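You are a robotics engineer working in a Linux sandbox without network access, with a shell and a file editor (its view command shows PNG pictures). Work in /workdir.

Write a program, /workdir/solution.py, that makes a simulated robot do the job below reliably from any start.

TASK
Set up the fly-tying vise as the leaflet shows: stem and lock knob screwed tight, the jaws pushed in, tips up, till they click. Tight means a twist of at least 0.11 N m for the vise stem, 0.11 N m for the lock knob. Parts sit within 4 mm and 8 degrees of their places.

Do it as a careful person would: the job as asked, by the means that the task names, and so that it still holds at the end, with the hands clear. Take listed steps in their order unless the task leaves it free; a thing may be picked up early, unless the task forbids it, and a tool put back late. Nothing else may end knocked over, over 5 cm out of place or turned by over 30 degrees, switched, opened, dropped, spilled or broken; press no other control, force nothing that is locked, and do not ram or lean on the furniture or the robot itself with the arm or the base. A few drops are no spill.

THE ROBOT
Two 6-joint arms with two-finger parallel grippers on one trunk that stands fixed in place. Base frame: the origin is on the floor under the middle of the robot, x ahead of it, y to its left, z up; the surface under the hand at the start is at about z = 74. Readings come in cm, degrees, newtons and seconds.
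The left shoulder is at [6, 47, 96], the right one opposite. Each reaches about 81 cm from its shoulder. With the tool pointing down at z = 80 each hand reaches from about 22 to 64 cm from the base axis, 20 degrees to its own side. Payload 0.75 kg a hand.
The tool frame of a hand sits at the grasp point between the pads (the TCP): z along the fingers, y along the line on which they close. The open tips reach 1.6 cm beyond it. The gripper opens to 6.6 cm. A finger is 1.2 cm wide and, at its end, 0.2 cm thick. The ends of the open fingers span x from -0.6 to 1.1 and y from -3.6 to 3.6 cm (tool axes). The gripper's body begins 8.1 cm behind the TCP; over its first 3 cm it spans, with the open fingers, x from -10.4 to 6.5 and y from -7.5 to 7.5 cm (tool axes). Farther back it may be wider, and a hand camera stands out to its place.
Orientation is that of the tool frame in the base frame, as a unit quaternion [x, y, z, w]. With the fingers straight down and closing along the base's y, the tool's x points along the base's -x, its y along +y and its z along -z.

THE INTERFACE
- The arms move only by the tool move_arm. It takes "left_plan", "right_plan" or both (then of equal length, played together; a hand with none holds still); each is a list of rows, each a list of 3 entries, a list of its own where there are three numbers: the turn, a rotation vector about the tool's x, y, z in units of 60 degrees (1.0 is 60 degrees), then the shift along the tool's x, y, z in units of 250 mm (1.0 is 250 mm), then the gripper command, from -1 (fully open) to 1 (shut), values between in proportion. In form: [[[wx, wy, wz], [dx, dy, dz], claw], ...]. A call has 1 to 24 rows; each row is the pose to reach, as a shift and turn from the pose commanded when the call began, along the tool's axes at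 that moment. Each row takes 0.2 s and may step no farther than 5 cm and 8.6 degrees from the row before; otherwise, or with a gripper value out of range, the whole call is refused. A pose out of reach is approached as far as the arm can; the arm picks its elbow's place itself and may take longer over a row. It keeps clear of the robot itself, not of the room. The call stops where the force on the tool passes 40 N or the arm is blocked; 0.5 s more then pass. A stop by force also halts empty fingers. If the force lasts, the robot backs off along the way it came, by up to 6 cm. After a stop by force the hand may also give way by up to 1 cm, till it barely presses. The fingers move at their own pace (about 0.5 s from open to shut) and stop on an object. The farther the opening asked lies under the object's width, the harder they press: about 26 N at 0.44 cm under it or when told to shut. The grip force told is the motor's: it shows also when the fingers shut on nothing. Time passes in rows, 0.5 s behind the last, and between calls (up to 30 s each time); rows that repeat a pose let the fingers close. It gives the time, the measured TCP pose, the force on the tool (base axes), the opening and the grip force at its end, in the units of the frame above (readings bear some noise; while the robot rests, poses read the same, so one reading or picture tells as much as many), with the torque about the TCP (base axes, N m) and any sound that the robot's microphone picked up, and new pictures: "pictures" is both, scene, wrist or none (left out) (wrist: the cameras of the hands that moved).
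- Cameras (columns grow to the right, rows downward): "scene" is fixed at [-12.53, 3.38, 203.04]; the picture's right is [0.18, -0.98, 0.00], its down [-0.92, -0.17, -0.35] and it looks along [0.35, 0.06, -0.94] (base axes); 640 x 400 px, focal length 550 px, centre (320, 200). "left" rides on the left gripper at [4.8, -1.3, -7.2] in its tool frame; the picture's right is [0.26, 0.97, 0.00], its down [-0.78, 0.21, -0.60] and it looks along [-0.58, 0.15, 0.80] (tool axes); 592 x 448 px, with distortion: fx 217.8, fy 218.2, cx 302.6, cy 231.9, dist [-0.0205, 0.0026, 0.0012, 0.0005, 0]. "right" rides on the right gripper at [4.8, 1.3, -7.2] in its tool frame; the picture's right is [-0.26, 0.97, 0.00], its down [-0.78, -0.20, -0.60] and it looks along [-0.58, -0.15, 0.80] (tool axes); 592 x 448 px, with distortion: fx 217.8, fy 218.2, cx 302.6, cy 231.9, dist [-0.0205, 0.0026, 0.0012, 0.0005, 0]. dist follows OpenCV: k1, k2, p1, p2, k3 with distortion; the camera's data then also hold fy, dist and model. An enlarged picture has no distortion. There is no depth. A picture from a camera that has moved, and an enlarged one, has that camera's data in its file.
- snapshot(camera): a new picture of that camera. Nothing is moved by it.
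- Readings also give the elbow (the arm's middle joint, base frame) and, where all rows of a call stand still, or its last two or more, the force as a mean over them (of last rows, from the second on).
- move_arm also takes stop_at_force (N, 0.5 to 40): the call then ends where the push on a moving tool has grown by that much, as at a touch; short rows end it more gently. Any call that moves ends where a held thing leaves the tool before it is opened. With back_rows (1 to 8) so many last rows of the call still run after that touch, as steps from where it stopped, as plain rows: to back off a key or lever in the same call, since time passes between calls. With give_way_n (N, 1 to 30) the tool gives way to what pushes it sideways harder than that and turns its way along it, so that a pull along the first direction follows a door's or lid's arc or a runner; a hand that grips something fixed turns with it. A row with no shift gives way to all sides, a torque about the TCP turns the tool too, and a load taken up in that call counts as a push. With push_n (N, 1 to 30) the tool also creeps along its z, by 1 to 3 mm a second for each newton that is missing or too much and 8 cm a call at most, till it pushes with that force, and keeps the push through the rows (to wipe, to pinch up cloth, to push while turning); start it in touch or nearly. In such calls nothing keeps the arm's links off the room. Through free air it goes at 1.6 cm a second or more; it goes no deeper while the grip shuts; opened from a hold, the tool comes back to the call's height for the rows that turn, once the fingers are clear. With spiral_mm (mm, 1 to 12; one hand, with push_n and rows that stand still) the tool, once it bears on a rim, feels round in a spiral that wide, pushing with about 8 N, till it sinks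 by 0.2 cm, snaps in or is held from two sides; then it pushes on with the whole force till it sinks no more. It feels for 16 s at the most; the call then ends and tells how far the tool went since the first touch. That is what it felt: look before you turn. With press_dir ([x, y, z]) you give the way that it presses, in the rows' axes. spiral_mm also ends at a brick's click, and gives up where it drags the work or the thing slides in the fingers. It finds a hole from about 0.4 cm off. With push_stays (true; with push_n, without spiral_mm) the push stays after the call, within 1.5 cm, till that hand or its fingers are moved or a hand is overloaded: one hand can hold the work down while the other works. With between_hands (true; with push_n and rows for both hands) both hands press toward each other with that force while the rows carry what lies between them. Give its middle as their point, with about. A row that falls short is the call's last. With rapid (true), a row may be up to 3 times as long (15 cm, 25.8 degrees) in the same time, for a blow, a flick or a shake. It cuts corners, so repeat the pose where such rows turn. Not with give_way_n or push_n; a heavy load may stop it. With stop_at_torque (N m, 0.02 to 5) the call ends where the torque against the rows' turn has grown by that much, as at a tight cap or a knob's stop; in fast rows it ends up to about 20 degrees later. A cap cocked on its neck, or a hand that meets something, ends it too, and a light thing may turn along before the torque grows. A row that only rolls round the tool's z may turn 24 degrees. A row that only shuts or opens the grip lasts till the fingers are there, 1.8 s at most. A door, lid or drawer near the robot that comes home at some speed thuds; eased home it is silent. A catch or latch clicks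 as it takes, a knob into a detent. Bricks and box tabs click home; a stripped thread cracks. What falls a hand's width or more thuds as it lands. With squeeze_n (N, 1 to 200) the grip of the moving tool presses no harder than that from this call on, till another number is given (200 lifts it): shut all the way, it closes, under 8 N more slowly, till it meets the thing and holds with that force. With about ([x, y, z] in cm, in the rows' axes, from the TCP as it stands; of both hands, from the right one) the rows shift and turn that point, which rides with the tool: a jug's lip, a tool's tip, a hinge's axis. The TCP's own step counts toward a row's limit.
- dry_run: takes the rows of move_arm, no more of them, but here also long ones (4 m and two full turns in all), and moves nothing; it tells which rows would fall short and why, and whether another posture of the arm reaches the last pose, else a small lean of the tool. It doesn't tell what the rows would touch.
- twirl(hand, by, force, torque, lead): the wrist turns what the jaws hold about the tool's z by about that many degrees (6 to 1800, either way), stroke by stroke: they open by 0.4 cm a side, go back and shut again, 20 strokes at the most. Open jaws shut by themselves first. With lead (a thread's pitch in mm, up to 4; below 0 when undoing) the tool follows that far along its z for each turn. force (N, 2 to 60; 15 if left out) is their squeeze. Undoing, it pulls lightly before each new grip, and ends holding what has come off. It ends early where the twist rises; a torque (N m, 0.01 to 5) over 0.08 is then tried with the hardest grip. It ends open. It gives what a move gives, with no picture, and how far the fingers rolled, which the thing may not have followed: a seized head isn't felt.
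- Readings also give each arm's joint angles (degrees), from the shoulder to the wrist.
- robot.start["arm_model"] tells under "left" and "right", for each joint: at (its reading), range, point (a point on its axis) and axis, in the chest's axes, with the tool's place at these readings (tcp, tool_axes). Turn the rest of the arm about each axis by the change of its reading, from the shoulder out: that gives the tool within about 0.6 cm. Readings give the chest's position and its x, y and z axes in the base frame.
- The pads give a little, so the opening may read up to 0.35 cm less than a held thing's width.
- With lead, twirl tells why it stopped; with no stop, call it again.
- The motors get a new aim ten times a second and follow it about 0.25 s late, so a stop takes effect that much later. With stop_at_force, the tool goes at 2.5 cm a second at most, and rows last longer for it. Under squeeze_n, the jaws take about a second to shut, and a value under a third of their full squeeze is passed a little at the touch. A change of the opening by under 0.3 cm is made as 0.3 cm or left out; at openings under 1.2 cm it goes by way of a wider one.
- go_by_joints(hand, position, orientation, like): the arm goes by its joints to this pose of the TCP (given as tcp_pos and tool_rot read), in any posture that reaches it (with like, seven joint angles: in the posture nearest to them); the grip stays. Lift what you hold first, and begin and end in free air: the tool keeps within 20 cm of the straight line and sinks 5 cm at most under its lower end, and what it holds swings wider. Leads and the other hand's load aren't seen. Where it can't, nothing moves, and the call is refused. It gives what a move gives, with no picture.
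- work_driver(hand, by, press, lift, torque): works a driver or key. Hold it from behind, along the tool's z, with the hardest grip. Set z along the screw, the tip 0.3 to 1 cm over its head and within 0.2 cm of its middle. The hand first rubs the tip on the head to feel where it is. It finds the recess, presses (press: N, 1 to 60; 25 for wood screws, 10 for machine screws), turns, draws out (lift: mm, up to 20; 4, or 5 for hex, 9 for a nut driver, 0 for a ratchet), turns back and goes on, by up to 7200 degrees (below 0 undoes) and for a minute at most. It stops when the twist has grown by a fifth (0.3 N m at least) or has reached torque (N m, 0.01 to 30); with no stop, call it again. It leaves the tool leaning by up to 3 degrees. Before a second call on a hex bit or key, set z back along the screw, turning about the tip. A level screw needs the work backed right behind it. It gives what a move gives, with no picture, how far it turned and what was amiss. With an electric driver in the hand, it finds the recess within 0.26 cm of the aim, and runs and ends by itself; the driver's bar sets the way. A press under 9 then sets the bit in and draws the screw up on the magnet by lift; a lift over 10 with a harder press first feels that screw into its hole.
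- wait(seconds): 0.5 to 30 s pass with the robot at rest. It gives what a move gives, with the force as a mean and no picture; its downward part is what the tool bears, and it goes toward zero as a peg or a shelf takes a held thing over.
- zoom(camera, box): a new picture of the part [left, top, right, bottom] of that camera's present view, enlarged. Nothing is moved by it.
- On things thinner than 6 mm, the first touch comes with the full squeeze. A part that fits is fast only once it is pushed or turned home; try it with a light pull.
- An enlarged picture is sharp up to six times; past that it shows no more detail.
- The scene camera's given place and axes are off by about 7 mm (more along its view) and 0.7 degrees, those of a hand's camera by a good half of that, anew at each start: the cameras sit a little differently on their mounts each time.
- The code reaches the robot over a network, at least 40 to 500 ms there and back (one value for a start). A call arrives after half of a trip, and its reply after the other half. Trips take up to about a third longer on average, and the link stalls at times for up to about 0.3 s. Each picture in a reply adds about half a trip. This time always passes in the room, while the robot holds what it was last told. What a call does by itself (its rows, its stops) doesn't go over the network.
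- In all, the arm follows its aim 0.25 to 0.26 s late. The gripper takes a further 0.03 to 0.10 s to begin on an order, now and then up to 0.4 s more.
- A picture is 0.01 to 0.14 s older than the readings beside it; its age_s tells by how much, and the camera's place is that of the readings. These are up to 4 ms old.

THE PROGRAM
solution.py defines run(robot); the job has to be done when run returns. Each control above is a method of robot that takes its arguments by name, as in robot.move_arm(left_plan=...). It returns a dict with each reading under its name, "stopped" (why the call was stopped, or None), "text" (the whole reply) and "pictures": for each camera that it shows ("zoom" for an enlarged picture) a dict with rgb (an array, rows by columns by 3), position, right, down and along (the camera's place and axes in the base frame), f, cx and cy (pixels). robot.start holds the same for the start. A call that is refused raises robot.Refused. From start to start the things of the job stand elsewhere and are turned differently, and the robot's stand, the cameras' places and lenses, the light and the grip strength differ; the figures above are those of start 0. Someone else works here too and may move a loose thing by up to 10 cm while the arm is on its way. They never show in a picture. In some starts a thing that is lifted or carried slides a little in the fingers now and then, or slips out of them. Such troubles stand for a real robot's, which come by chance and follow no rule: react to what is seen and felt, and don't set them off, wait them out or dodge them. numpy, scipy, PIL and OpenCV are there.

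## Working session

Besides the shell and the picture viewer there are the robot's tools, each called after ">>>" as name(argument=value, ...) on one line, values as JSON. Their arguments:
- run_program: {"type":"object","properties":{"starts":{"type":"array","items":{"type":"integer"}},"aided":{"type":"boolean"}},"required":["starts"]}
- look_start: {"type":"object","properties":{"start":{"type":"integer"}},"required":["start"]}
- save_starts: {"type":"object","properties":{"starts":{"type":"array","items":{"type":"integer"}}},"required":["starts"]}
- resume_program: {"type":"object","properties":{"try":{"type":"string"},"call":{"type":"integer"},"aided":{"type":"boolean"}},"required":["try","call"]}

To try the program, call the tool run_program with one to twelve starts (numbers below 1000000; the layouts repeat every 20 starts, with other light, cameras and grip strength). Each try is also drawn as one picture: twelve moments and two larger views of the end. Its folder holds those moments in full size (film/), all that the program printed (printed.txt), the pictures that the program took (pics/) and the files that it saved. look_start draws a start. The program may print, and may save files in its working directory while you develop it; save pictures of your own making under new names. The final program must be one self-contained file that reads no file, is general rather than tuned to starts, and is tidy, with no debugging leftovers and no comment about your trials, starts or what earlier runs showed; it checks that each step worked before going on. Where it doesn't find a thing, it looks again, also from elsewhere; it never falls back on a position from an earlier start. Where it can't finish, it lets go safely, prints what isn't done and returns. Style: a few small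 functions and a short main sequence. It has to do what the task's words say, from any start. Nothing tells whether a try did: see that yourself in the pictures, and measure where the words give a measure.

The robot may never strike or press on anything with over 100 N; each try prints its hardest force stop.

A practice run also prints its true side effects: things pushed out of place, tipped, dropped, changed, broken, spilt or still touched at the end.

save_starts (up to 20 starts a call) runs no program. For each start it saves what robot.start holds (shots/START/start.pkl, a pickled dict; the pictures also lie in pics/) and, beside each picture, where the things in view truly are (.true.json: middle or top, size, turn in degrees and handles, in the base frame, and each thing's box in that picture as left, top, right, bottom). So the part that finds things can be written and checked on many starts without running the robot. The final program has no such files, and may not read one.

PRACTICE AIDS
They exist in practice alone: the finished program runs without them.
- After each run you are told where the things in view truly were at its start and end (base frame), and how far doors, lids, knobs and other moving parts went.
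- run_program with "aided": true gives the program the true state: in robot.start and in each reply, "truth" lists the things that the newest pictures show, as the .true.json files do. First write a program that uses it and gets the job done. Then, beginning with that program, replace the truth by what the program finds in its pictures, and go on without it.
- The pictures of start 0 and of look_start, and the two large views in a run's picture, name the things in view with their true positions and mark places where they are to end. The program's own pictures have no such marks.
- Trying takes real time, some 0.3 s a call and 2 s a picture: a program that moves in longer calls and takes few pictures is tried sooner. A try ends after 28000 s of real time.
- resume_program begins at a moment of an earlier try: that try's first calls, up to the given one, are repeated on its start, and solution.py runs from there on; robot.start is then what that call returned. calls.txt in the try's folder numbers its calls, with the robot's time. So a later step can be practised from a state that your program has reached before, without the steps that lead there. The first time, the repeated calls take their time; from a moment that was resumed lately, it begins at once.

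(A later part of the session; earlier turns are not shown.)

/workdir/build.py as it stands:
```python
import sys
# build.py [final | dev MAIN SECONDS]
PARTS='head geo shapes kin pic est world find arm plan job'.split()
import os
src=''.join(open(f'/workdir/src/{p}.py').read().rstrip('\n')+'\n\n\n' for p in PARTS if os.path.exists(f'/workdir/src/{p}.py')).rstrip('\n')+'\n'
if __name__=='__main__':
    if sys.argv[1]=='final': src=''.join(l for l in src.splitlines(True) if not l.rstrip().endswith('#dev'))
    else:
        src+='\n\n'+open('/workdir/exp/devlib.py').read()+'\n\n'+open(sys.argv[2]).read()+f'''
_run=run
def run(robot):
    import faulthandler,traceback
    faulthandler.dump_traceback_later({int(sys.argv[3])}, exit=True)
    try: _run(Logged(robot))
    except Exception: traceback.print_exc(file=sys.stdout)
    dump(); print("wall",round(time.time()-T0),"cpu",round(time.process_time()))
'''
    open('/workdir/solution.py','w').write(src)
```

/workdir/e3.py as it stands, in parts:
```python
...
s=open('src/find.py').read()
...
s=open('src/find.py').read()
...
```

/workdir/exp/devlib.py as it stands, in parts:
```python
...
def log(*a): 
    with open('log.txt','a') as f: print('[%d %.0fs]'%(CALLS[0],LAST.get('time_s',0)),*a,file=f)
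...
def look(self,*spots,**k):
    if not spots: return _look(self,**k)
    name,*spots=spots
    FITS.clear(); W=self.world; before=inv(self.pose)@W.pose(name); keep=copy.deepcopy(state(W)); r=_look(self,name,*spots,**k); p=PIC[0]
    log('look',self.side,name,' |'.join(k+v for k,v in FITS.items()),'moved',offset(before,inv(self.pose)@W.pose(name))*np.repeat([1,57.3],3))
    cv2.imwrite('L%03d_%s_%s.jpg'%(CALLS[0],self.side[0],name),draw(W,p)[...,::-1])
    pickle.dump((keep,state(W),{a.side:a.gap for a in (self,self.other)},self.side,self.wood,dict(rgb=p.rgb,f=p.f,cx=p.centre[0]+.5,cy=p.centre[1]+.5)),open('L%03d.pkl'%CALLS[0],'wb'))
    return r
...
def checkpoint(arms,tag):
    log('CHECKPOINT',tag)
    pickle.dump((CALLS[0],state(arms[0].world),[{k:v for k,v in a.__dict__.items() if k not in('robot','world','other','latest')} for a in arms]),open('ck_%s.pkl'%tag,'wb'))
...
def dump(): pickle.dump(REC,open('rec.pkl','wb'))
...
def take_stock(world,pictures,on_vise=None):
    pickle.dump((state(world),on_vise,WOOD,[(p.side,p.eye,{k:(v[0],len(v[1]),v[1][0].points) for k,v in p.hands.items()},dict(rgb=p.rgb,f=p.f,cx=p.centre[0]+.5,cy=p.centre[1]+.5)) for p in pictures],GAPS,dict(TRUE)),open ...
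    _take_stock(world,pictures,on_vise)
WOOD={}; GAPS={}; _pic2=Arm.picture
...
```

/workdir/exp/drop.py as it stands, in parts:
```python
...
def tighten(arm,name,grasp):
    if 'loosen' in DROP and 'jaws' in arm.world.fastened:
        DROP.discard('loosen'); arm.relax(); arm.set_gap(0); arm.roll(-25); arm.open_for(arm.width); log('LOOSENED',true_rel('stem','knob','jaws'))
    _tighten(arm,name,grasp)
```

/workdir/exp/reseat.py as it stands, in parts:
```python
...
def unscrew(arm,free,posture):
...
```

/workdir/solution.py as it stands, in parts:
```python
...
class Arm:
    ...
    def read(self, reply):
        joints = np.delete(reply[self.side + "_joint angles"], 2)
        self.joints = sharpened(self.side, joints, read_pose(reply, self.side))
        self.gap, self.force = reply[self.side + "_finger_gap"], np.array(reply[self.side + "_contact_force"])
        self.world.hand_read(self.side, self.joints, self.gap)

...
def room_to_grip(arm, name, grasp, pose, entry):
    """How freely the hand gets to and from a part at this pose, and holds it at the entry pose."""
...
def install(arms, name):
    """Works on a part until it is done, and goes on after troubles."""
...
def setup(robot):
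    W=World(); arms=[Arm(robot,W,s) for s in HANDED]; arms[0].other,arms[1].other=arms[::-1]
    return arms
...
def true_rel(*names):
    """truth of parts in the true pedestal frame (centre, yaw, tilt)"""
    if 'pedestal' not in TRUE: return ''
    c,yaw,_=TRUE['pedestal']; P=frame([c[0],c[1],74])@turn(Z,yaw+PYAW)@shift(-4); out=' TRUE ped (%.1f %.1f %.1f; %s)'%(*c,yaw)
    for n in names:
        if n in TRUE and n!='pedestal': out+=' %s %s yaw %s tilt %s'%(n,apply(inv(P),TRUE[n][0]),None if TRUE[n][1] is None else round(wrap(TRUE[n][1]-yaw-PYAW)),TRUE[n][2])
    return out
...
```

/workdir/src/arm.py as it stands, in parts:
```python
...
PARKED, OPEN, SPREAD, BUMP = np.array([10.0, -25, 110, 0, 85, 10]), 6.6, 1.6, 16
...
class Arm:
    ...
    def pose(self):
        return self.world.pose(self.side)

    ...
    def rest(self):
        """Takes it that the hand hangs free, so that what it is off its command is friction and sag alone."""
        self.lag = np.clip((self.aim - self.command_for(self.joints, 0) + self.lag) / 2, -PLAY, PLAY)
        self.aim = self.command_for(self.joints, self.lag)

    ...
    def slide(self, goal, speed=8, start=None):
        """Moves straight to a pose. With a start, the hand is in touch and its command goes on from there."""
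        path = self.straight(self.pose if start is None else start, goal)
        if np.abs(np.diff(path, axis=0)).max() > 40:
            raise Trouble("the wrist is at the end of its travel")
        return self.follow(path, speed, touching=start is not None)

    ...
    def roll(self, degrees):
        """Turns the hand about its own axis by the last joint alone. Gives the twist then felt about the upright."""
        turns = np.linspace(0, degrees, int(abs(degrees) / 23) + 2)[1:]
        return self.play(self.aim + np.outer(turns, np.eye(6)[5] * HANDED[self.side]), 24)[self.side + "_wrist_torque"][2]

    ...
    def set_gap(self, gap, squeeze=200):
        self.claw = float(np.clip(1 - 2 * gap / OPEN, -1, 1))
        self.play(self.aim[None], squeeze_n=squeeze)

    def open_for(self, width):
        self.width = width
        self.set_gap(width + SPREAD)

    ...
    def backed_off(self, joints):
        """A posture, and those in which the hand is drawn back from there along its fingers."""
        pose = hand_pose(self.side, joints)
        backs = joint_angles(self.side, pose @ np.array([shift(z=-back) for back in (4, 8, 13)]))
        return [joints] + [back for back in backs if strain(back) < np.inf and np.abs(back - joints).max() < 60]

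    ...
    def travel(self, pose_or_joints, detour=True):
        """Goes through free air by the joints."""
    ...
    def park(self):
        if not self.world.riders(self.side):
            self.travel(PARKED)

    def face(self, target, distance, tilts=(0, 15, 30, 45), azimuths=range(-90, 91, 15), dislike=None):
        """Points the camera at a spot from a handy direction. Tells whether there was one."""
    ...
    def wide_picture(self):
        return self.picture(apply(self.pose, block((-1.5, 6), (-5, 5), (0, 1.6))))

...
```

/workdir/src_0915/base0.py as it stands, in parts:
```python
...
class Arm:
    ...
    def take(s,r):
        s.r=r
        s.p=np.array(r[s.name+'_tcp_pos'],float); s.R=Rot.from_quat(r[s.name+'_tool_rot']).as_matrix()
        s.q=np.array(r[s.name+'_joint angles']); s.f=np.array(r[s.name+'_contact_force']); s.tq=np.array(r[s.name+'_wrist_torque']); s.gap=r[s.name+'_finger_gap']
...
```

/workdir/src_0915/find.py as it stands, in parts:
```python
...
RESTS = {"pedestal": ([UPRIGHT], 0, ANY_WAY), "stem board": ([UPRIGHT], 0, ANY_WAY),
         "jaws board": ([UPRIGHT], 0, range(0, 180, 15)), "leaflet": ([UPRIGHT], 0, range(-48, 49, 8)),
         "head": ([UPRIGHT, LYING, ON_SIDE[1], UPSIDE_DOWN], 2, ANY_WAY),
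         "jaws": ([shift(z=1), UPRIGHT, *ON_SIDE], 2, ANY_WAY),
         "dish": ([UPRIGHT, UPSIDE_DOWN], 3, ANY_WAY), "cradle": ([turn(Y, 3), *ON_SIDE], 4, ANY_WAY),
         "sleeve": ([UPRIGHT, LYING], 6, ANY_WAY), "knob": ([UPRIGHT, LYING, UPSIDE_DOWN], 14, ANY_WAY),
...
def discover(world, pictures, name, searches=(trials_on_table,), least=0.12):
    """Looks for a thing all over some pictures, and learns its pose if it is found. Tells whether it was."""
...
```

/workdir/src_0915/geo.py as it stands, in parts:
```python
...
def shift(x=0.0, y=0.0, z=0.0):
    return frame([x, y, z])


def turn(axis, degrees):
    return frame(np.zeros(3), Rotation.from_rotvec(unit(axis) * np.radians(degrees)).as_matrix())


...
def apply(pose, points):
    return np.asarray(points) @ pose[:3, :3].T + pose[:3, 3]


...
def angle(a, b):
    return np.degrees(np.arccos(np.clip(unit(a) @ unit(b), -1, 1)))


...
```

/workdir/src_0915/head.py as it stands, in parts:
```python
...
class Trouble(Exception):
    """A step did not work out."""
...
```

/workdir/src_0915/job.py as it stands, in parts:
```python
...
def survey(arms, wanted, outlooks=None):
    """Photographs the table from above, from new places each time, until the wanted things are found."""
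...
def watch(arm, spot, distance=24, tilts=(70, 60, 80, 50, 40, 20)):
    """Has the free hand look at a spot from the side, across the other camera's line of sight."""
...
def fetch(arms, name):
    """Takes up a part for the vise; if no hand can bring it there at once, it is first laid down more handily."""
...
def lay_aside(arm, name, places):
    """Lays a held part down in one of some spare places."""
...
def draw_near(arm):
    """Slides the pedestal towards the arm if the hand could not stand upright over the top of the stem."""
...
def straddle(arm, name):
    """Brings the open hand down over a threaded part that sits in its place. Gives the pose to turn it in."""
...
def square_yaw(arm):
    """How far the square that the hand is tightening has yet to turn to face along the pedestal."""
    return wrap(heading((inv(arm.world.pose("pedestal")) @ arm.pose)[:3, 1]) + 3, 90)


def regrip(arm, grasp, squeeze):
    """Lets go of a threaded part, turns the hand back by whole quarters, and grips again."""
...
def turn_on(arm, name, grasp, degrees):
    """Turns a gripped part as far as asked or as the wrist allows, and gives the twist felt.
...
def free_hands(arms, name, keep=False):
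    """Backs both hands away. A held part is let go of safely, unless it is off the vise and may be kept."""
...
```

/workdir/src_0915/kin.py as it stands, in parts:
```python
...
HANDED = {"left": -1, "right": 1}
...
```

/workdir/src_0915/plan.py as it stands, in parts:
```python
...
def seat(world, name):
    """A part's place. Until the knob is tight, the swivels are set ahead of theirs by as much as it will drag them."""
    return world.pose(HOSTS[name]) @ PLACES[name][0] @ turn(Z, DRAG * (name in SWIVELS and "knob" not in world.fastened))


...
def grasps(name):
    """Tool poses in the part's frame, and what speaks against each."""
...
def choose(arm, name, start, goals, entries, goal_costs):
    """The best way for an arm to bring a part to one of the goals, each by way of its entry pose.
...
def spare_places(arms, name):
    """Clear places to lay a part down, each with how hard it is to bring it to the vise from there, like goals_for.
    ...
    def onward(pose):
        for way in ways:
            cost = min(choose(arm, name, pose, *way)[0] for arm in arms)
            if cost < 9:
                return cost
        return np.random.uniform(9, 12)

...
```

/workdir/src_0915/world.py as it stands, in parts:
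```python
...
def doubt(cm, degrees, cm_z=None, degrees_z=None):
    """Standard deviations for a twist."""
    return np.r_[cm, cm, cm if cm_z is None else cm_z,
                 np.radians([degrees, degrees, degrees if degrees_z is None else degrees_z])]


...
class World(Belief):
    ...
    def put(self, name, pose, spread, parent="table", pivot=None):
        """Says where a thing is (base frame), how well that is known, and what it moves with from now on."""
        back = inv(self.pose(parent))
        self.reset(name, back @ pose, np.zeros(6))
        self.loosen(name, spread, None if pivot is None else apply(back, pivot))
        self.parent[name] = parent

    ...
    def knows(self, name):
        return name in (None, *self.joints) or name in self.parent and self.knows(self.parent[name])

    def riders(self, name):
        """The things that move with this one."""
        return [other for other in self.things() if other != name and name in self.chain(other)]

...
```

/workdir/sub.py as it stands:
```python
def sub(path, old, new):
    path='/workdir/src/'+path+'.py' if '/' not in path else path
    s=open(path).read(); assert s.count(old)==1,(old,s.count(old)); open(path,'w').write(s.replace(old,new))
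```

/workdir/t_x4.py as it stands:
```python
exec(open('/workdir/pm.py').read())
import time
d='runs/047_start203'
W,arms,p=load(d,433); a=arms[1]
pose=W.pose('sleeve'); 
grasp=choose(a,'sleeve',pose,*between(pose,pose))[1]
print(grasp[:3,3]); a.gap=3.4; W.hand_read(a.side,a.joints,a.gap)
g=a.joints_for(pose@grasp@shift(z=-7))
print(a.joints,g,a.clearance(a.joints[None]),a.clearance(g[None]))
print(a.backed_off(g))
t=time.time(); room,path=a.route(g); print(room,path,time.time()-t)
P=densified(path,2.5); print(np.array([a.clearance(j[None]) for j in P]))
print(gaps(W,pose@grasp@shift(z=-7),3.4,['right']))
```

```bash
cd /workdir; cat > e2.py <<'EOF'
from sub import sub
sub('arm', '''        starts, ends = self.backed_off(self.joints), self.backed_off(goal)
        for start, end, (lift, fold) in [*itertools.product(starts, ends[:1], lifts), *itertools.product(starts[::2], ends[1:], lifts)]:
''', '''        legs = np.array(list(itertools.product(self.backed_off(self.joints), self.backed_off(goal))))
        for (start, end), (lift, fold) in itertools.product(sorted(legs, key=lambda leg: norm(leg - legs[0])), lifts):
''')
# deeper in, a part can only be in its seat
sub('job', '''    return off @ way + run if norm(np.cross(off, way)) < 0.3 + 0.03 * run else -1
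''', '''    depth = off @ way + run
    return depth if norm(np.cross(off, way)) < 0.3 + 0.03 * run + 0.3 * np.clip(depth - 0.5, 0, 1.5) else -1
''')
sub('job', 'PLACES[name][1] * -2) @ arm.pose)', 'PLACES[name][1] * -3) @ arm.pose)')
# survey
sub('job', '''    """Photographs the table from above, from new places each time, until the wanted things are found."""''',
 '''    """Has free hands photograph the table from above, from new places each time, until the wanted things are found."""''')
sub('job', '''                arm.other.travel(PARKED)
                if arm.face(''', '''                arm.other.park()
                if arm.face(''')
sub('job', '''            arms[0].travel(PARKED)
            watch(arms[1], apply(world.pose("pedestal"), 12 * Z), 32)
            pictures.append(arms[1].wide_picture())
        take_stock(world, pictures, wanted[-1] if world.knows("pedestal") else None)
        if all(map(world.knows, wanted)):
            return
    raise Trouble("not found: " + ", ".join(name for name in wanted if not world.knows(name)))
''', '''            arms[-1].other.park()
            watch(arms[-1], apply(world.pose("pedestal"), 12 * Z), 32)
            pictures.append(arms[-1].wide_picture())
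        gone = take_stock(world, pictures, wanted[-1] if world.knows("pedestal") else None)
        if all(map(world.knows, wanted)) and "pedestal" not in gone:
            return
    if missing := [name for name in wanted if not world.knows(name)]:
        raise Trouble("not found: " + ", ".join(missing))
''')
sub('find', '''    """Checks the things on the table against some pictures, and looks for those that are missing."""
''', '''    """Checks the things on the table against some pictures, and seeks the missing. Gives those that have vanished."""
    gone = []
''')
sub('find', '''            elif showing:
                discover(world, pictures, name, least=0.3 if world.riders(name) else 0.12)
''', '''            elif showing and not discover(world, pictures, name, least=0.3 if world.riders(name) else 0.12):
                gone.append(name)
    return gone
''')
sub('job', '''    """Backs both hands away. A held part is let go of safely, unless it is off the vise and may be kept."""''',
'''    """Backs both hands away and lets go of a held part safely. If it is off the vise and may be kept, gives its arm."""''')
sub('job', '''            if keep:
                return True
            lay_aside(arm, name, spare_places(arms, name))
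    return False
''', '''            if keep:
                return arm
            lay_aside(arm, name, spare_places(arms, name))
    return None
''')
sub('job', '''    if free_hands(arms, name, keep):
        return
''', '''    if holder := free_hands(arms, name, keep):
        return survey([holder.other], ["pedestal"], {holder.other.side: []})
''')
sub('job', 'keep=sum(troubles) % 2)', 'keep=not any(troubles[-3:-1]))')
sub('plan', '''    for rest in [rest for rest in RESTS[name][0] if rest[2, 2] > -0.5 or world.pose(name)[2, 2] < -0.5]:
''', '''    for rest in [rest for rest in RESTS[name][0][name == "stem":] if rest[2, 2] > -0.5 or world.pose(name)[2, 2] < -0.5]:
''')
sub('plan', '''onward(pose) + (9 * pose[2, 2] if name == "stem" else angle(pose[:3, 2], Z) / 60)''', '''onward(pose) + angle(pose[:3, 2], Z) / 60''')
# a thing that is being moved
sub('job', '''        seen, loose = arm.look(name), world.parent[name] == "table"
''', '''        was, seen, loose = world.pose(name), arm.look(name), world.parent[name] == "table"
        if loose and norm((world.pose(name) - was)[:3, 3]) > 1.5 + back / 2:
            log('MOVED', name)  #dev
            raise Surprise
''')
sub('job', '''        if name == "stem":
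            draw_near(arms[0])
        with contextlib.suppress(Surprise):
            fetch(arms, name)
''', '''        with contextlib.suppress(Surprise):
            if name == "stem":
                draw_near(arms[0])
            fetch(arms, name)
''')
# leniency
sub('plan', '''def choose(arm, name, start, goals, entries, goal_costs):''', '''def choose(arm, name, start, goals, entries, goal_costs, needed=0.0):''')
sub('plan', '''        (options, costs), needed = grasps(name), 0
''', '''        options, costs = grasps(name)
''')
sub('plan', '''np.zeros(1), -0.15
''', '''np.zeros(1), needed - 0.15
''')
sub('job', 'def take(arms, name, goals):', 'def take(arms, name, goals, needed=0.0):')
sub('job', '(*choose(arm, name, pose, *goals), arm, pose)', '(*choose(arm, name, pose, *goals, needed), arm, pose)')
sub('job', '''        arm = take(arms, name, places)
''', '''        arm = take(arms, name, places) or take(arms, name, places, -0.35)
''')
# unscrewing
sub('job', '''def regrip(arm, grasp, squeeze):
    """Lets go of a threaded part, turns the hand back by whole quarters, and grips again."""''', '''def regrip(arm, grasp, squeeze, way=1):
    """Lets go of a threaded part, turns the hand back against the way it works by whole quarters, and grips again."""''')
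sub('job', '''    arm.roll(-((HANDED[arm.side] * arm.aim[5] + 125) // 90 * 90))''', '''    arm.roll(-way * ((way * HANDED[arm.side] * arm.aim[5] + 125) // 90 * 90))''')
sub('job', '''    degrees = min(degrees, 165 - HANDED[arm.side] * arm.aim[5])
''', '''    degrees = np.clip(degrees, *np.array([-165, 165]) - HANDED[arm.side] * arm.aim[5])
''')
sub('job', '''def screw(arm, name):
''', '''def unscrew(arm, grasp):
    """Turns the stem right out of its thread, so that it can be started anew."""
    turned = arm.world.turned
    turned["stem"] += 90
    while turned["stem"] > 0:
        regrip(arm, grasp, 200, -1)
        turn_on(arm, "stem", grasp, -turned["stem"])
    arm.open_for(arm.width)
    arm.rest()
    arm.slide(shift(z=3) @ arm.pose)


def screw(arm, name):
''')
sub('job', '''    tighten(arm, name, straddle(arm, name))
''', '''    grasp = straddle(arm, name)
    tighten(arm, name, grasp)
    checkpoint([arm, arm.other], name + '_tight'); pickle.dump(grasp, open('grasp_%s.pkl' % name, 'wb'))  #dev
    if name == "stem" and not -4 < square_yaw(arm) < 11:
        log('UNSCREW %.1f' % square_yaw(arm))  #dev
        unscrew(arm, grasp)
        world.put(name, seat(world, name) @ turn(Z, square_yaw(arm)), doubt(0.02, 0.3, 0.1, 3), "pedestal")
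        tighten(arm, name, straddle(arm, name))
''')
EOF
PYTHONPATH=/workdir python3 e2.py; sed -i 's/^    _take_stock(world,pictures,on_vise)/    return _take_stock(world,pictures,on_vise)/' exp/devlib.py; cat exp/reseat.py exp/none.py; cat exp/drop.py
```

```text
def see(arm,tag):
    arm.robot.snapshot(camera='left')
    log(tag,'hand yaw %.1f'%(square_yaw(arm)-3),'z %.2f'%arm.pose[2,3],'gap',arm.gap,arm.force,true_rel('stem'))
def unscrew(arm,free,posture):
    sign=HANDED[arm.side]
    turned=0
    for _ in range(40):
        if turned==0 or sign*arm.aim[5]<-100:
            arm.set_gap(2.2); arm.roll(90*((170-sign*arm.aim[5])//90)); arm.hold(posture,0.7); arm.set_gap(0)
        step=min(165+sign*arm.aim[5],free-turned)
        twist=arm.roll(-step); turned+=step
        log('unturn %.0f twist %.2f gap %.2f'%(turned,twist,arm.gap))
        if turned>=free-0.01: break
    return turned
def run(robot):
    arms=setup(robot); W=arms[0].world; L=arms[0]
    survey(arms,list(RESTS))
    for _ in range(4):
        if W.parent['stem']!='pedestal': advance(arms,'stem')
    straddle(L,'stem'); see(L,'IN'); home=L.joints
    for k in range(2):
        checkpoint(arms,'t%d'%k)
        tighten(L,'stem'); see(L,'TIGHT')
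        unscrew(L,1440+60,home); see(L,'STOP')
        L.set_gap(2.4); L.rest(); L.hold(home,0.7); see(L,'open')
        if k==1:
            L.set_gap(0)
            log('back twist %.2f %.2f'%(L.roll(-4),L.roll(-4))); see(L,'back'); L.roll(8); L.set_gap(2.4); L.rest(); L.hold(home,0.7); see(L,'forth')
    tighten(L,'stem'); see(L,'TIGHT')
# practice harness: lets chosen parts fall once during their carry
DROP=set(); RNG=[None]; _follow=Arm.follow; _run0=run
def follow(self,path,speed=21,touching=False):
    load=[n for n in self.world.riders(self.side) if n in DROP]
    if load and sys._getframe(1).f_code.co_name=='travel' and sys._getframe(2).f_code.co_name=='carry':
        DROP.discard(load[0]); c=self.commands(path,speed); c=c[:int(RNG[0].integers(1,10))]
        for part in np.array_split(c,len(c)//24+1): self.play(part)
        log('DROP',load[0],self.world.pose(load[0])[:3,3])
        self.set_gap(self.gap+0.7); self.play(self.aim[None]); self.set_gap(0)
        raise Trouble('dropped')
    return _follow(self,path,speed,touching)
Arm.follow=follow
def run(robot):
    RNG[0]=np.random.default_rng(int(abs(robot.start['left_tcp_pos'][0]*1e4+robot.start['right_tcp_pos'][1]*1e2)))
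    DROP.update(n for n,p in CHANCE.items() if RNG[0].uniform()<p); log('WILL DROP',DROP)
    _run0(robot)
CHANCE=dict(stem=0.3,dish=0.2,sleeve=0.2,cradle=0.2,head=0.25,knob=0.25,jaws=0.25)
CHANCE.update(steady=0.25,loosen=0.3)
_steady,_tighten=steady,tighten
def steady(arm):
    if 'steady' in DROP: DROP.discard('steady'); raise Trouble('harness steady')
    _steady(arm)
def tighten(arm,name,grasp):
    if 'loosen' in DROP and 'jaws' in arm.world.fastened:
        DROP.discard('loosen'); arm.relax(); arm.set_gap(0); arm.roll(-25); arm.open_for(arm.width); log('LOOSENED',true_rel('stem','knob','jaws'))
    _tighten(arm,name,grasp)
```

```bash
cd /workdir; cat > e3.py <<'EOF'
from sub import sub
sub('plan','def room_to_grip(arm, name, grasp, pose, entry):','def room_to_grip(arm, name, grasp, pose, entry, needed):')
sub('plan','        if room > 0:\n','        if room > needed:\n')
sub('plan','room_to_grip(arm, name, grasp, pose, entry)\n        return','room_to_grip(arm, name, grasp, pose, entry, needed)\n        return')
EOF
PYTHONPATH=/workdir python3 e3.py; cat > exp/redo.py <<'EOF'
_sq=square_yaw; FORCE=[1]
def square_yaw(arm):
    if FORCE[0] and sys._getframe(1).f_code.co_name=='screw': FORCE[0]=0; return -20
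    return _sq(arm)
def run(robot):
    arms=setup(robot)
    survey(arms,list(RESTS))
    install(arms,'stem')
    log('END',true_rel('stem'))
EOF
python3 build.py dev exp/redo.py 900; python3 -m pyflakes solution.py 2>/dev/null | head; python3 -c "import ast;ast.parse(open('solution.py').read())"
```

```text
(no output)
```

>>> run_program(starts=[200,205], aided=true)

```text
start 200: the program ran to its end; ended at 377 s after 237 calls; force stops 0; side effects: none; picture: runs/048_start200/film.png
truly, at the start (base frame, cm): vise pedestal middle [41.8, 15.5, 75.4], turned 6.0 degrees; clippings dish middle [31.7, 41.0, 75.8], turned -59.0 degrees; spacer sleeve middle [45.4, 0.2, 74.9], turned 92.0 degrees; bobbin cradle middle [43.2, 32.6, 76.5], turned -161.0 degrees; rotary head middle [30.9, -1.3, 75.9], turned 76.0 degrees; vise stem middle [38.0, -9.5, 83.8], turned -90.0 degrees; lock knob middle [37.5, -19.4, 74.7], turned 163.0 degrees; vise jaws middle [38.2, 42.2, 77.2], turned 98.0 degrees; leaflet middle [62.1, 16.3, 87.3], turned -88.0 degrees; vise stem board middle [34.0, -4.5, 75.0], turned -90.0 degrees; vise jaws board middle [32.8, 39.6, 74.9], turned -59.0 degrees
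truly, at the end (base frame, cm): vise pedestal middle [42.1, 16.3, 75.4], turned 11.0 degrees; clippings dish middle [31.7, 41.0, 75.8], turned -59.0 degrees; spacer sleeve middle [45.4, 0.2, 74.9], turned 92.0 degrees; bobbin cradle middle [43.2, 32.6, 76.5], turned -161.0 degrees; vise stem middle [46.0, 17.0, 84.6], turned 98.0 degrees; vise jaws middle [38.2, 42.2, 77.2], turned 98.0 degrees; vise stem board middle [33.9, -4.3, 75.0], turned -90.0 degrees; leaflet middle [62.1, 16.3, 87.3], turned -88.0 degrees; vise jaws board middle [32.8, 39.6, 74.9], turned -59.0 degrees
wall 337 cpu 42

start 205: the program ran to its end; ended at 423 s after 262 calls; force stops 0; side effects: none; picture: runs/048_start205/film.png
truly, at the start (base frame, cm): vise pedestal middle [45.2, 12.2, 75.4], turned -1.0 degrees; clippings dish middle [44.3, 41.1, 75.8], turned -80.0 degrees; spacer sleeve middle [51.3, -1.2, 78.0], turned -99.0 degrees; bobbin cradle middle [38.7, 38.4, 77.2], turned -80.0 degrees; rotary head middle [40.9, -6.3, 75.9], turned 71.0 degrees; vise stem middle [48.0, -14.5, 83.8], turned -90.0 degrees; lock knob middle [41.1, -19.5, 74.9], turned 84.0 degrees; vise jaws middle [50.9, 39.9, 77.2], turned 91.0 degrees; vise stem board middle [44.0, -9.5, 75.0], turned -90.0 degrees; leaflet middle [68.1, 4.5, 87.3], turned -92.0 degrees; vise jaws board middle [44.8, 39.4, 74.9], turned -80.0 degrees
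truly, at the end (base frame, cm): vise pedestal middle [45.0, 13.5, 75.4], turned -1.0 degrees; clippings dish middle [44.3, 41.1, 75.8], turned -80.0 degrees; spacer sleeve middle [51.3, -1.3, 78.0], turned -99.0 degrees; bobbin cradle middle [38.7, 38.4, 77.2], turned -80.0 degrees; rotary head middle [40.8, -6.4, 75.9], turned 81.0 degrees; vise stem middle [49.0, 13.4, 84.6], turned 85.0 degrees; lock knob middle [41.1, -19.5, 74.9], turned 84.0 degrees; vise jaws middle [50.9, 39.9, 77.2], turned 91.0 degrees; vise stem board middle [44.0, -9.5, 75.0], turned -90.0 degrees; leaflet middle [68.1, 4.5, 87.3], turned -92.0 degrees; vise jaws board middle [44.8, 39.4, 74.9], turned -80.0 degrees
wall 381 cpu 49
```

```bash
cd /workdir; for s in 200 205; do grep -v "] look\|discover\|backed" runs/048_start$s/log.txt | cut -c1-170 | sed 's/{.*//' ; echo; done
```

```text
[18 18s] CHECKPOINT stem_1
[20 42s] square [(0.45, 2), (0.49, -43), (0.54, -28), (0.25, 0), (0.28, 0), (0.3, 2), (0.5, 32)] 
[20 42s] plan stem left 0.86 [ 0.04 -0.16  6.61] tilt 34
[28 56s] grip stem 1.11 [ 3.91 -0.08  5.42]
[30 58s] CHECKPOINT stem_2
[34 67s] square [(0.45, 5), (0.65, -40), (0.46, -25), (0.27, 4), (0.22, 5), (0.25, 6), (0.68, 35)] 
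[43 80s] peck stem [ 0.    0.   -0.01  0.19 -0.3   0.41] sunk 0.51 trim [0. 0. 0.] [1.5, -1.3, 4.3]  TRUE ped (41.8 15.5 75.4; 6.0) stem [ 0.07 -0.09 11.1 ] yaw 178 tilt 
[43 80s] CHECKPOINT stem_in
[46 86s] CHECKPOINT stem_3
[61 112s] straddle [ 0.01 -0.04  0.03 -0.02  0.15  0.2 ] [ 0.   -0.04 -0.08 -0.17 -0.07 -0.69]  TRUE ped (41.8 15.5 75.4; 6.0) stem [ 0.07 -0.09 11.1 ] yaw 178 tilt 0
[66 116s] idle 0.05
[69 119s] turn 45 twist 0.08 lag -0.6 gap 0.72 z 92.81 [45.26 15.82 92.91] [-0.05] 
[75 128s] turn 304 twist 0.04 lag -0.8 gap 0.75 z 92.68 [45.28 15.98 92.91] [0.14] 
[81 139s] turn 573 twist 0.03 lag -0.9 gap 0.75 z 92.64 [45.24 16.   92.91] [0.05] 
[88 152s] turn 842 twist 0.06 lag -0.9 gap 0.75 z 92.66 [45.33 16.14 92.92] [0.19] 
[94 163s] turn 1112 twist 0.06 lag -0.9 gap 0.75 z 92.68 [45.28 16.2  92.92] [-0.] 
[100 173s] turn 1370 twist 0.07 lag -1.0 gap 0.75 z 92.65 [45.28 16.23 92.92] [-0.04] 
[107 183s] turn 1372 twist 0.05 lag -0.4 gap 0.72 z 92.81 [45.28 16.23 92.92] [0.01] 
[108 184s] turn 1375 twist 0.08 lag -0.9 gap 0.72 z 92.81 [45.28 16.23 92.92] [0.02] 
[109 185s] turn 1378 twist 0.08 lag -0.5 gap 0.72 z 92.81 [45.28 16.23 92.92] [0.01] 
[110 185s] turn 1392 twist 0.07 lag -0.7 gap 0.72 z 92.80 [45.23 16.26 92.92] [0.12] 
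[111 186s] turn 1406 twist 0.06 lag -0.6 gap 0.72 z 92.79 [45.21 16.28 92.92] [0.11] 
[112 187s] turn 1420 twist 0.09 lag -0.9 gap 0.72 z 92.79 [45.19 16.31 92.92] [0.11] 
[113 188s] turn 1434 twist 0.16 lag -0.8 gap 0.72 z 92.78 [45.18 16.34 92.92] [0.1] 
[114 189s] turn 1438 twist 0.25 lag -1.3 gap 0.72 z 92.78 [45.18 16.36 92.92] [0.1] 
[115 190s] turn 1442 twist 0.25 lag -1.2 gap 0.72 z 92.78 [45.18 16.37 92.92] [0.1] 
[116 191s] CHECKPOINT stem_tight
[116 191s] UNSCREW 4.7
[122 198s] turn 1323 twist -0.02 lag 0.8 gap 0.72 z 92.91 [45.43 16.48 92.92] [0.03] 
[129 210s] turn 1053 twist -0.04 lag 0.5 gap 0.72 z 92.99 [45.42 16.55 92.92] [-0.09] 
[135 220s] turn 783 twist -0.08 lag 1.0 gap 0.72 z 93.14 [45.41 16.56 92.92] [-0.05] 
[144 236s] turn 513 twist -0.07 lag 0.6 gap 0.72 z 92.66 [45.46 16.61 92.92] [0.12] 
[150 245s] turn 244 twist -0.09 lag 1.0 gap 0.72 z 92.92 [45.43 16.74 92.92] [-0.01] 
[156 255s] turn 0 twist -0.02 lag 0.7 gap 0.72 z 93.11 [45.52 16.73 92.92] [-0.03] 
[171 282s] straddle [ 0.12 -0.03 -0.02  0.08 -0.32 -0.06] [-0.03  0.01 -0.05  0.28  0.08  3.6 ]  TRUE ped (42.0 16.1 75.4; 11.0) stem [-0.06  0.08 11.1 ] yaw -91 tilt 0
[176 286s] idle 0.04
[180 290s] turn 45 twist 0.05 lag -0.5 gap 0.72 z 92.88 [45.28 16.38 92.92] [-0.24] 
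[187 302s] turn 318 twist 0.05 lag -0.9 gap 0.75 z 92.98 [45.45 16.77 92.92] [-0.21] 
[193 312s] turn 588 twist 0.02 lag -0.9 gap 0.75 z 92.70 [45.43 16.77 92.92] [-0.03] 
[200 325s] turn 857 twist 0.04 lag -1.0 gap 0.75 z 92.55 [45.44 16.92 92.92] [-0.02] 
[207 338s] turn 1127 twist 0.07 lag -0.7 gap 0.75 z 92.86 [45.46 16.94 92.92] [-0.03] 
[213 348s] turn 1370 twist 0.06 lag -0.4 gap 0.75 z 92.62 [45.41 16.95 92.92] [0.09] 
[220 357s] turn 1372 twist 0.09 lag -0.6 gap 0.72 z 92.85 [45.41 16.99 92.92] [-0.01] 
[221 358s] turn 1375 twist 0.06 lag -0.8 gap 0.72 z 92.86 [45.41 16.98 92.92] [-0.01] 
[222 359s] turn 1378 twist 0.04 lag -0.4 gap 0.72 z 92.86 [45.41 16.99 92.92] [-0.02] 
[223 359s] turn 1392 twist 0.06 lag -0.7 gap 0.72 z 92.85 [45.41 16.99 92.92] [-0.02] 
[224 360s] turn 1406 twist 0.02 lag -0.4 gap 0.72 z 92.85 [45.4  16.98 92.92] [-0.01] 
[225 361s] turn 1420 twist 0.04 lag -0.8 gap 0.72 z 92.84 [45.41 16.99 92.92] [-0.02] 
[226 362s] turn 1434 twist 0.09 lag -1.0 gap 0.72 z 92.84 [45.42 16.99 92.92] [-0.02] 
[227 363s] turn 1448 twist 0.18 lag -0.9 gap 0.72 z 92.82 [45.42 16.99 92.92] [-0.01] 
[228 364s] turn 1452 twist 0.19 lag -0.8 gap 0.72 z 92.82 [45.43 16.99 92.92] [-0.01] 
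[229 364s] turn 1456 twist 0.21 lag -0.9 gap 0.72 z 92.82 [45.45 17.   92.92] [-0.] 
[230 365s] turn 1460 twist 0.23 lag -0.7 gap 0.75 z 92.82 [45.43 16.99 92.92] [-0.01] 
[231 366s] hand yaw -3.6
[237 376s] tight stem False 
[237 376s] CHECKPOINT stem_4
[237 376s] END  TRUE ped (42.1 16.3 75.4; 11.0) stem [ 0.04  0.06 10.6 ] yaw -93 tilt 0

[19 18s] CHECKPOINT stem_1
[28 61s] grip pedestal 2.78 [-0.41 -0.14  3.4 ]
[34 67s] pulled [-0.83  0.65  0.  ] [-0.7   0.77  0.  ]  TRUE ped (44.6 12.9 75.4; 1.0)
[38 77s] square [(0.45, 2), (0.59, -43), (0.32, -1), (0.25, 0), (0.24, 1), (0.28, 2), (0.38, 6)] 
[38 77s] plan stem right 1.79 [-0.36  0.1   8.89] tilt 66
[45 88s] grip stem 1.12 [ 8.02 -0.19  3.83]
[47 89s] CHECKPOINT stem_2
[52 101s] square [(0.45, -1), (0.61, 44), (0.62, -31), (0.29, -3), (0.3, -2), (0.33, -1), (0.4, 0)] 
[62 115s] peck stem [ 0.04 -0.01 -0.01  0.22 -0.52  0.36] sunk 0.51 trim [0. 0. 0.] [-4.7, -5.4, 6.2]  TRUE ped (44.6 12.9 75.4; 1.0) stem [-0.   -0.03 11.1 ] yaw -178 ti
[62 115s] CHECKPOINT stem_in
[65 120s] CHECKPOINT stem_3
[81 151s] straddle [ 0.08 -0.11  0.19 -0.18 -0.2  -0.03] [ 0.   -0.01 -0.   -0.23 -0.06  2.63]  TRUE ped (44.6 12.9 75.4; 1.0) stem [-0.   -0.03 11.1 ] yaw -178 tilt 0
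[86 155s] idle 0.04
[89 158s] turn 45 twist 0.05 lag -0.8 gap 0.72 z 93.27 [49.45 13.14 93.02] [0.05] 
[96 170s] turn 305 twist 0.06 lag -0.9 gap 0.74 z 92.67 [49.48 13.27 93.02] [0.08] 
[103 182s] turn 574 twist 0.02 lag -0.8 gap 0.75 z 92.83 [49.49 13.35 93.02] [0.05] 
[109 193s] turn 844 twist 0.07 lag -0.7 gap 0.75 z 93.18 [49.57 13.43 93.02] [-0.09] 
[116 205s] turn 1114 twist 0.05 lag -0.9 gap 0.73 z 93.21 [49.57 13.39 93.02] [0.05] 
[123 218s] turn 1370 twist 0.05 lag -1.1 gap 0.75 z 92.94 [49.59 13.41 93.02] [0.01] 
[129 225s] turn 1372 twist 0.05 lag -0.4 gap 0.72 z 93.22 [49.69 13.39 93.02] [-0.06] 
[130 226s] turn 1375 twist 0.07 lag -0.7 gap 0.72 z 93.21 [49.69 13.39 93.02] [-0.05] 
[131 227s] turn 1378 twist 0.05 lag -0.6 gap 0.72 z 93.22 [49.69 13.39 93.02] [-0.06] 
[132 228s] turn 1392 twist 0.06 lag -0.7 gap 0.72 z 93.21 [49.7  13.38 93.02] [-0.05] 
[133 229s] turn 1406 twist 0.06 lag -0.7 gap 0.72 z 93.20 [49.7  13.38 93.02] [-0.04] 
[134 230s] turn 1420 twist 0.09 lag -0.8 gap 0.72 z 93.20 [49.68 13.41 93.02] [-0.03] 
[135 230s] turn 1434 twist 0.14 lag -1.0 gap 0.72 z 93.21 [49.68 13.42 93.02] [0.04] 
[136 231s] turn 1438 twist 0.20 lag -0.9 gap 0.72 z 93.21 [49.68 13.44 93.02] [0.04] 
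[137 232s] turn 1442 twist 0.22 lag -0.7 gap 0.73 z 93.20 [49.68 13.46 93.02] [0.07] 
[138 233s] turn 1446 twist 0.26 lag -0.6 gap 0.73 z 93.21 [49.68 13.47 93.02] [0.07] 
[139 234s] CHECKPOINT stem_tight
[139 234s] UNSCREW 2.9
[146 244s] turn 1323 twist -0.03 lag 0.7 gap 0.72 z 93.13 [49.79 13.49 93.02] [0.04] 
[153 255s] turn 1054 twist -0.03 lag 1.0 gap 0.72 z 93.27 [49.79 13.5  93.02] [-0.12] 
[159 265s] turn 784 twist -0.02 lag 1.0 gap 0.72 z 93.21 [49.82 13.48 93.02] [-0.01] 
[168 280s] turn 514 twist -0.04 lag 0.6 gap 0.72 z 92.79 [49.83 13.52 93.02] [-0.07] 
[174 290s] turn 245 twist -0.03 lag 0.6 gap 0.72 z 93.46 [49.84 13.5  93.02] [-0.05] 
[181 302s] turn 0 twist -0.04 lag 0.7 gap 0.72 z 93.04 [49.85 13.49 93.02] [0.04] 
[197 330s] straddle [ 0.05  0.13  0.03  0.23  0.11 -0.02] [-0.    0.01 -0.08  0.13 -0.02  9.54]  TRUE ped (45.0 13.5 75.4; -1.0) stem [ 0.1   0.03 11.1 ] yaw -81 tilt 0
[202 334s] idle 0.01
[206 338s] turn 45 twist 0.08 lag -0.3 gap 0.72 z 93.13 [49.73 13.43 93.01] [-0.19] 
[213 350s] turn 312 twist 0.05 lag -0.5 gap 0.74 z 93.01 [49.77 13.49 93.01] [-0.1] 
[219 360s] turn 581 twist 0.02 lag -0.8 gap 0.75 z 93.15 [49.82 13.46 93.01] [0.06] 
[225 371s] turn 851 twist 0.04 lag -0.8 gap 0.75 z 93.35 [49.85 13.49 93.01] [-0.06] 
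[232 384s] turn 1121 twist 0.04 lag -0.6 gap 0.74 z 92.89 [49.83 13.5  93.01] [0.01] 
[238 394s] turn 1370 twist 0.04 lag -0.6 gap 0.75 z 93.08 [49.84 13.52 93.01] [-0.03] 
[245 403s] turn 1372 twist 0.06 lag -0.3 gap 0.72 z 93.06 [49.84 13.5  93.01] [0.07] 
[246 404s] turn 1375 twist 0.07 lag -0.3 gap 0.72 z 93.06 [49.84 13.51 93.01] [0.07] 
[247 405s] turn 1378 twist 0.03 lag -0.3 gap 0.72 z 93.06 [49.84 13.51 93.01] [0.07] 
[248 406s] turn 1392 twist 0.03 lag -0.4 gap 0.72 z 93.06 [49.84 13.51 93.01] [0.07] 
[249 406s] turn 1406 twist 0.05 lag -0.5 gap 0.72 z 93.05 [49.84 13.51 93.01] [0.07] 
[250 407s] turn 1420 twist 0.06 lag -0.3 gap 0.72 z 93.04 [49.85 13.51 93.01] [0.07] 
[251 408s] turn 1434 twist 0.02 lag -0.2 gap 0.72 z 93.04 [49.83 13.51 93.01] [0.07] 
[252 409s] turn 1448 twist 0.13 lag -0.6 gap 0.72 z 93.04 [49.84 13.51 93.01] [0.07] 
[253 410s] turn 1452 twist 0.16 lag -0.4 gap 0.72 z 93.04 [49.85 13.51 93.01] [0.08] 
[254 410s] turn 1456 twist 0.19 lag -0.4 gap 0.72 z 93.04 [49.84 13.51 93.01] [0.07] 
[255 411s] turn 1460 twist 0.22 lag -0.4 gap 0.72 z 93.04 [49.85 13.51 93.01] [0.07] 
[256 412s] hand yaw -5.0
[262 422s] tight stem False 
[262 422s] CHECKPOINT stem_4
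[262 422s] END  TRUE ped (45.0 13.5 75.4; -1.0) stem [-0.    0.03 10.6 ] yaw -94 tilt 0
```

```bash
cd /workdir; cat > e4.py <<'EOF'
from sub import sub
sub('job', '''    if name == "stem" and not world.turned[name]:
        arm.set_gap(0)
        if arm.roll(-6) > -0.11:
            # The thread has yet to catch, so the square can still be set to end up facing along the pedestal.
            arm.roll(-((18 - square_yaw(arm)) % 90))
        turn_on(arm, name, grasp, 45)
''', '')
sub('job', '''    """Turns the stem right out of its thread, so that it can be started anew."""
    turned = arm.world.turned
    turned["stem"] += 90
''', '''    """Turns the stem right out of its thread, to where a new start brings its square to face along the pedestal."""
    turned = arm.world.turned
    turned["stem"] = 17 * 90 + (25 - square_yaw(arm)) % 90
''')
sub('job', '''    arm.open_for(arm.width)
    arm.rest()
    arm.slide(shift(z=3) @ arm.pose)


def screw(arm, name):
''', '''    arm.open_for(arm.width)
    arm.rest()
    arm.slide(shift(z=3) @ arm.pose)
    arm.world.put("stem", seat(arm.world, "stem") @ turn(Z, square_yaw(arm)), doubt(0.02, 0.3, 0.1, 3), "pedestal")


def screw(arm, name, spare_tries=2):
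''')
sub('job', '''    checkpoint([arm, arm.other], name + '_tight'); pickle.dump(grasp, open('grasp_%s.pkl' % name, 'wb'))  #dev
    if name == "stem" and not -4 < square_yaw(arm) < 11:
        log('UNSCREW %.1f' % square_yaw(arm))  #dev
        unscrew(arm, grasp)
        world.put(name, seat(world, name) @ turn(Z, square_yaw(arm)), doubt(0.02, 0.3, 0.1, 3), "pedestal")
        tighten(arm, name, straddle(arm, name))
''', '')
sub('job', '''    arm.look("pedestal", "stem")
    arm.travel(PARKED)
''', '''    arm.look("pedestal", "stem")
    log('fresh yaw %.1f' % square_yaw(arm), true_rel('stem'))  #dev
    if name == "stem" and spare_tries and not -4 < square_yaw(arm) < 11:
        log('UNSCREW %.1f' % square_yaw(arm))  #dev
        unscrew(arm, grasp)
        return screw(arm, name, spare_tries - 1)
    arm.travel(PARKED)
''')
sub('job', '''    """Screws a part tight. If it came tight early, it has to be seen to be down."""''',
'''    """Screws a part tight; the stem anew if it ends up askew. A part that came tight early has to be seen to be down."""''')
EOF
PYTHONPATH=/workdir python3 e4.py; sed -n '/^def run_down/,/^# ----.*the job/p' src/job.py | grep -v "#dev"
cat > exp/redo2.py <<'EOF'
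_sq=square_yaw; FORCE=[0]; _run0=run
def square_yaw(arm):
    f=sys._getframe(1)
    if FORCE[0] and f.f_code.co_name=='screw' and 'spare_tries and' in open(f.f_code.co_filename).read().split('\n')[f.f_lineno-1]: FORCE[0]=0; return -20
    return _sq(arm)
def run(robot):
    FORCE[0]=int(abs(robot.start['left_tcp_pos'][0]*100))%3==0
    _run0(robot)
EOF
```

```text
def run_down(arm, name, grasp):
    """Spins a part down its thread in a light grip, which slips if the part comes tight early."""
    world, (*_, lead, travel, _) = arm.world, THREADS[name]
    with contextlib.suppress(Trouble):
        while (free := 360 * travel / lead - 70 - world.turned[name]) > 10:
            regrip(arm, grasp, 9)
            turn_on(arm, name, grasp, free)


def tighten(arm, name, grasp):
    """Turns a part home, in the end with a firm grip and in short steps, until the twist is well over what is asked."""
    arm.relax()
    idle, twists = np.median([arm.roll(degrees) for degrees in (-30, 10, 10, 10)][1:]), np.zeros(1)
    run_down(arm, name, grasp)
    for steps in range(170):
        if not steps or HANDED[arm.side] * arm.aim[5] > 150:
            regrip(arm, grasp, 200)
        stride = 2.5 if steps < 3 else 14 if twists[-1] < 0.07 else 4
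        twists = np.r_[twists, turn_on(arm, name, grasp, stride) - idle]
        behind = square_yaw(arm) if name == "stem" else heading(arm.world.value["stem"][:3, 0])
        wanted = 0.17 + 0.012 * np.clip(behind - 6, 0, 4)
        if twists[-2:].mean() > wanted or twists[-1] > wanted + 0.05 or twists[-THREADS[name][-1]:].min() > 0.1:
            arm.open_for(arm.width)
            return arm.rest()
    raise Trouble("the " + name + " does not come tight")


def unscrew(arm, grasp):
    """Turns the stem right out of its thread, to where a new start brings its square to face along the pedestal."""
    turned = arm.world.turned
    turned["stem"] = 17 * 90 + (25 - square_yaw(arm)) % 90
    while turned["stem"] > 0:
        regrip(arm, grasp, 200, -1)
        turn_on(arm, "stem", grasp, -turned["stem"])
    arm.open_for(arm.width)
    arm.rest()
    arm.slide(shift(z=3) @ arm.pose)
    arm.world.put("stem", seat(arm.world, "stem") @ turn(Z, square_yaw(arm)), doubt(0.02, 0.3, 0.1, 3), "pedestal")


def screw(arm, name, spare_tries=2):
    """Screws a part tight; the stem anew if it ends up askew. A part that came tight early has to be seen to be down."""
    world, (height, home, _, lead, travel, *_) = arm.world, THREADS[name]
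    grasp = straddle(arm, name)
    tighten(arm, name, grasp)
    early = world.turned[name] < 330 * travel / lead
    pose = world.pose("pedestal") @ shift(z=home) @ turn(Z, square_yaw(arm))
    world.put(name, pose, doubt(0.02, 0.1, 0.3 if early else 0.03, 4), "pedestal")
    if name == "knob":
        world.value["stem"] = turn(Z, -DRAG) @ world.value["stem"]
        for part in ["head"] + ["jaws"] * ("jaws" in world.fastened):
            world.put(part, seat(world, part), doubt(0.03, 0.3, 0.05, 4), "pedestal")
    world.loosen("pedestal", doubt(0.3, 0, 0, 3))
    arm.slide(shift(z=3) @ arm.pose)
    arm.look("pedestal", "stem")
    if name == "stem" and spare_tries and not -4 < square_yaw(arm) < 11:
        unscrew(arm, grasp)
        return screw(arm, name, spare_tries - 1)
    arm.travel(PARKED)
    top = apply(world.pose("pedestal"), (height - 1) * Z)
    watch(arm.other, top)
    arm.other.look("pedestal", "stem")
    seen = arm.other.look(name, at=top, margin=3)
    if not early or seen and world.value[name][2, 3] < home + 0.3:
        world.fastened.add(name)


# ---------------------------------------------------------------- the job
```

```bash
cd /workdir; cat > exp/redo2.py <<'EOF'
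FORCE=[]; _run0=run
def run(robot):
    FORCE.extend([1]*(int(abs(robot.start['left_tcp_pos'][0]*100))%4==0))
    _run0(robot)
EOF
python3 build.py dev exp/redo2.py 2700; sed -i 's/not -4 < square_yaw(arm) < 11/(FORCE and FORCE.pop() or not -4 < square_yaw(arm) < 11)/' solution.py; grep -c "FORCE.pop" solution.py; python3 -c "import ast;ast.parse(open('solution.py').read())"; export OMP_NUM_THREADS=1 OPENBLAS_NUM_THREADS=1; timeout 100 python3 t_x4.py | head -8
```

```text
1
[ 1.   -0.57  5.7 ]
[ 85.76  39.48  74.18 -71.73  67.54 112.04] [  44.38   55.35   81.08  139.66   55.68 -147.12] 3.0 3.0
[array([  44.38,   55.35,   81.08,  139.66,   55.68, -147.12]), array([  41.68,   51.3 ,   91.17,  139.19,   61.41, -150.16]), array([  38.57,   48.01,   99.95,  137.75,   66.69, -152.72]), array([  33.96,   44.77,  109.48,  134.72,   72.78, -155.64])]
3.0 [[  85.76   39.48   74.18  -71.73   67.54  112.04]
 [  85.76   39.48   74.18  -71.73   67.54  112.04]
 [  85.76   17.48   79.18  -71.73   67.54  112.04]
 [  38.57   26.01  104.95  137.75   66.69 -152.72]
 [  38.57   48.01   99.95  137.75   66.69 -152.72]
```

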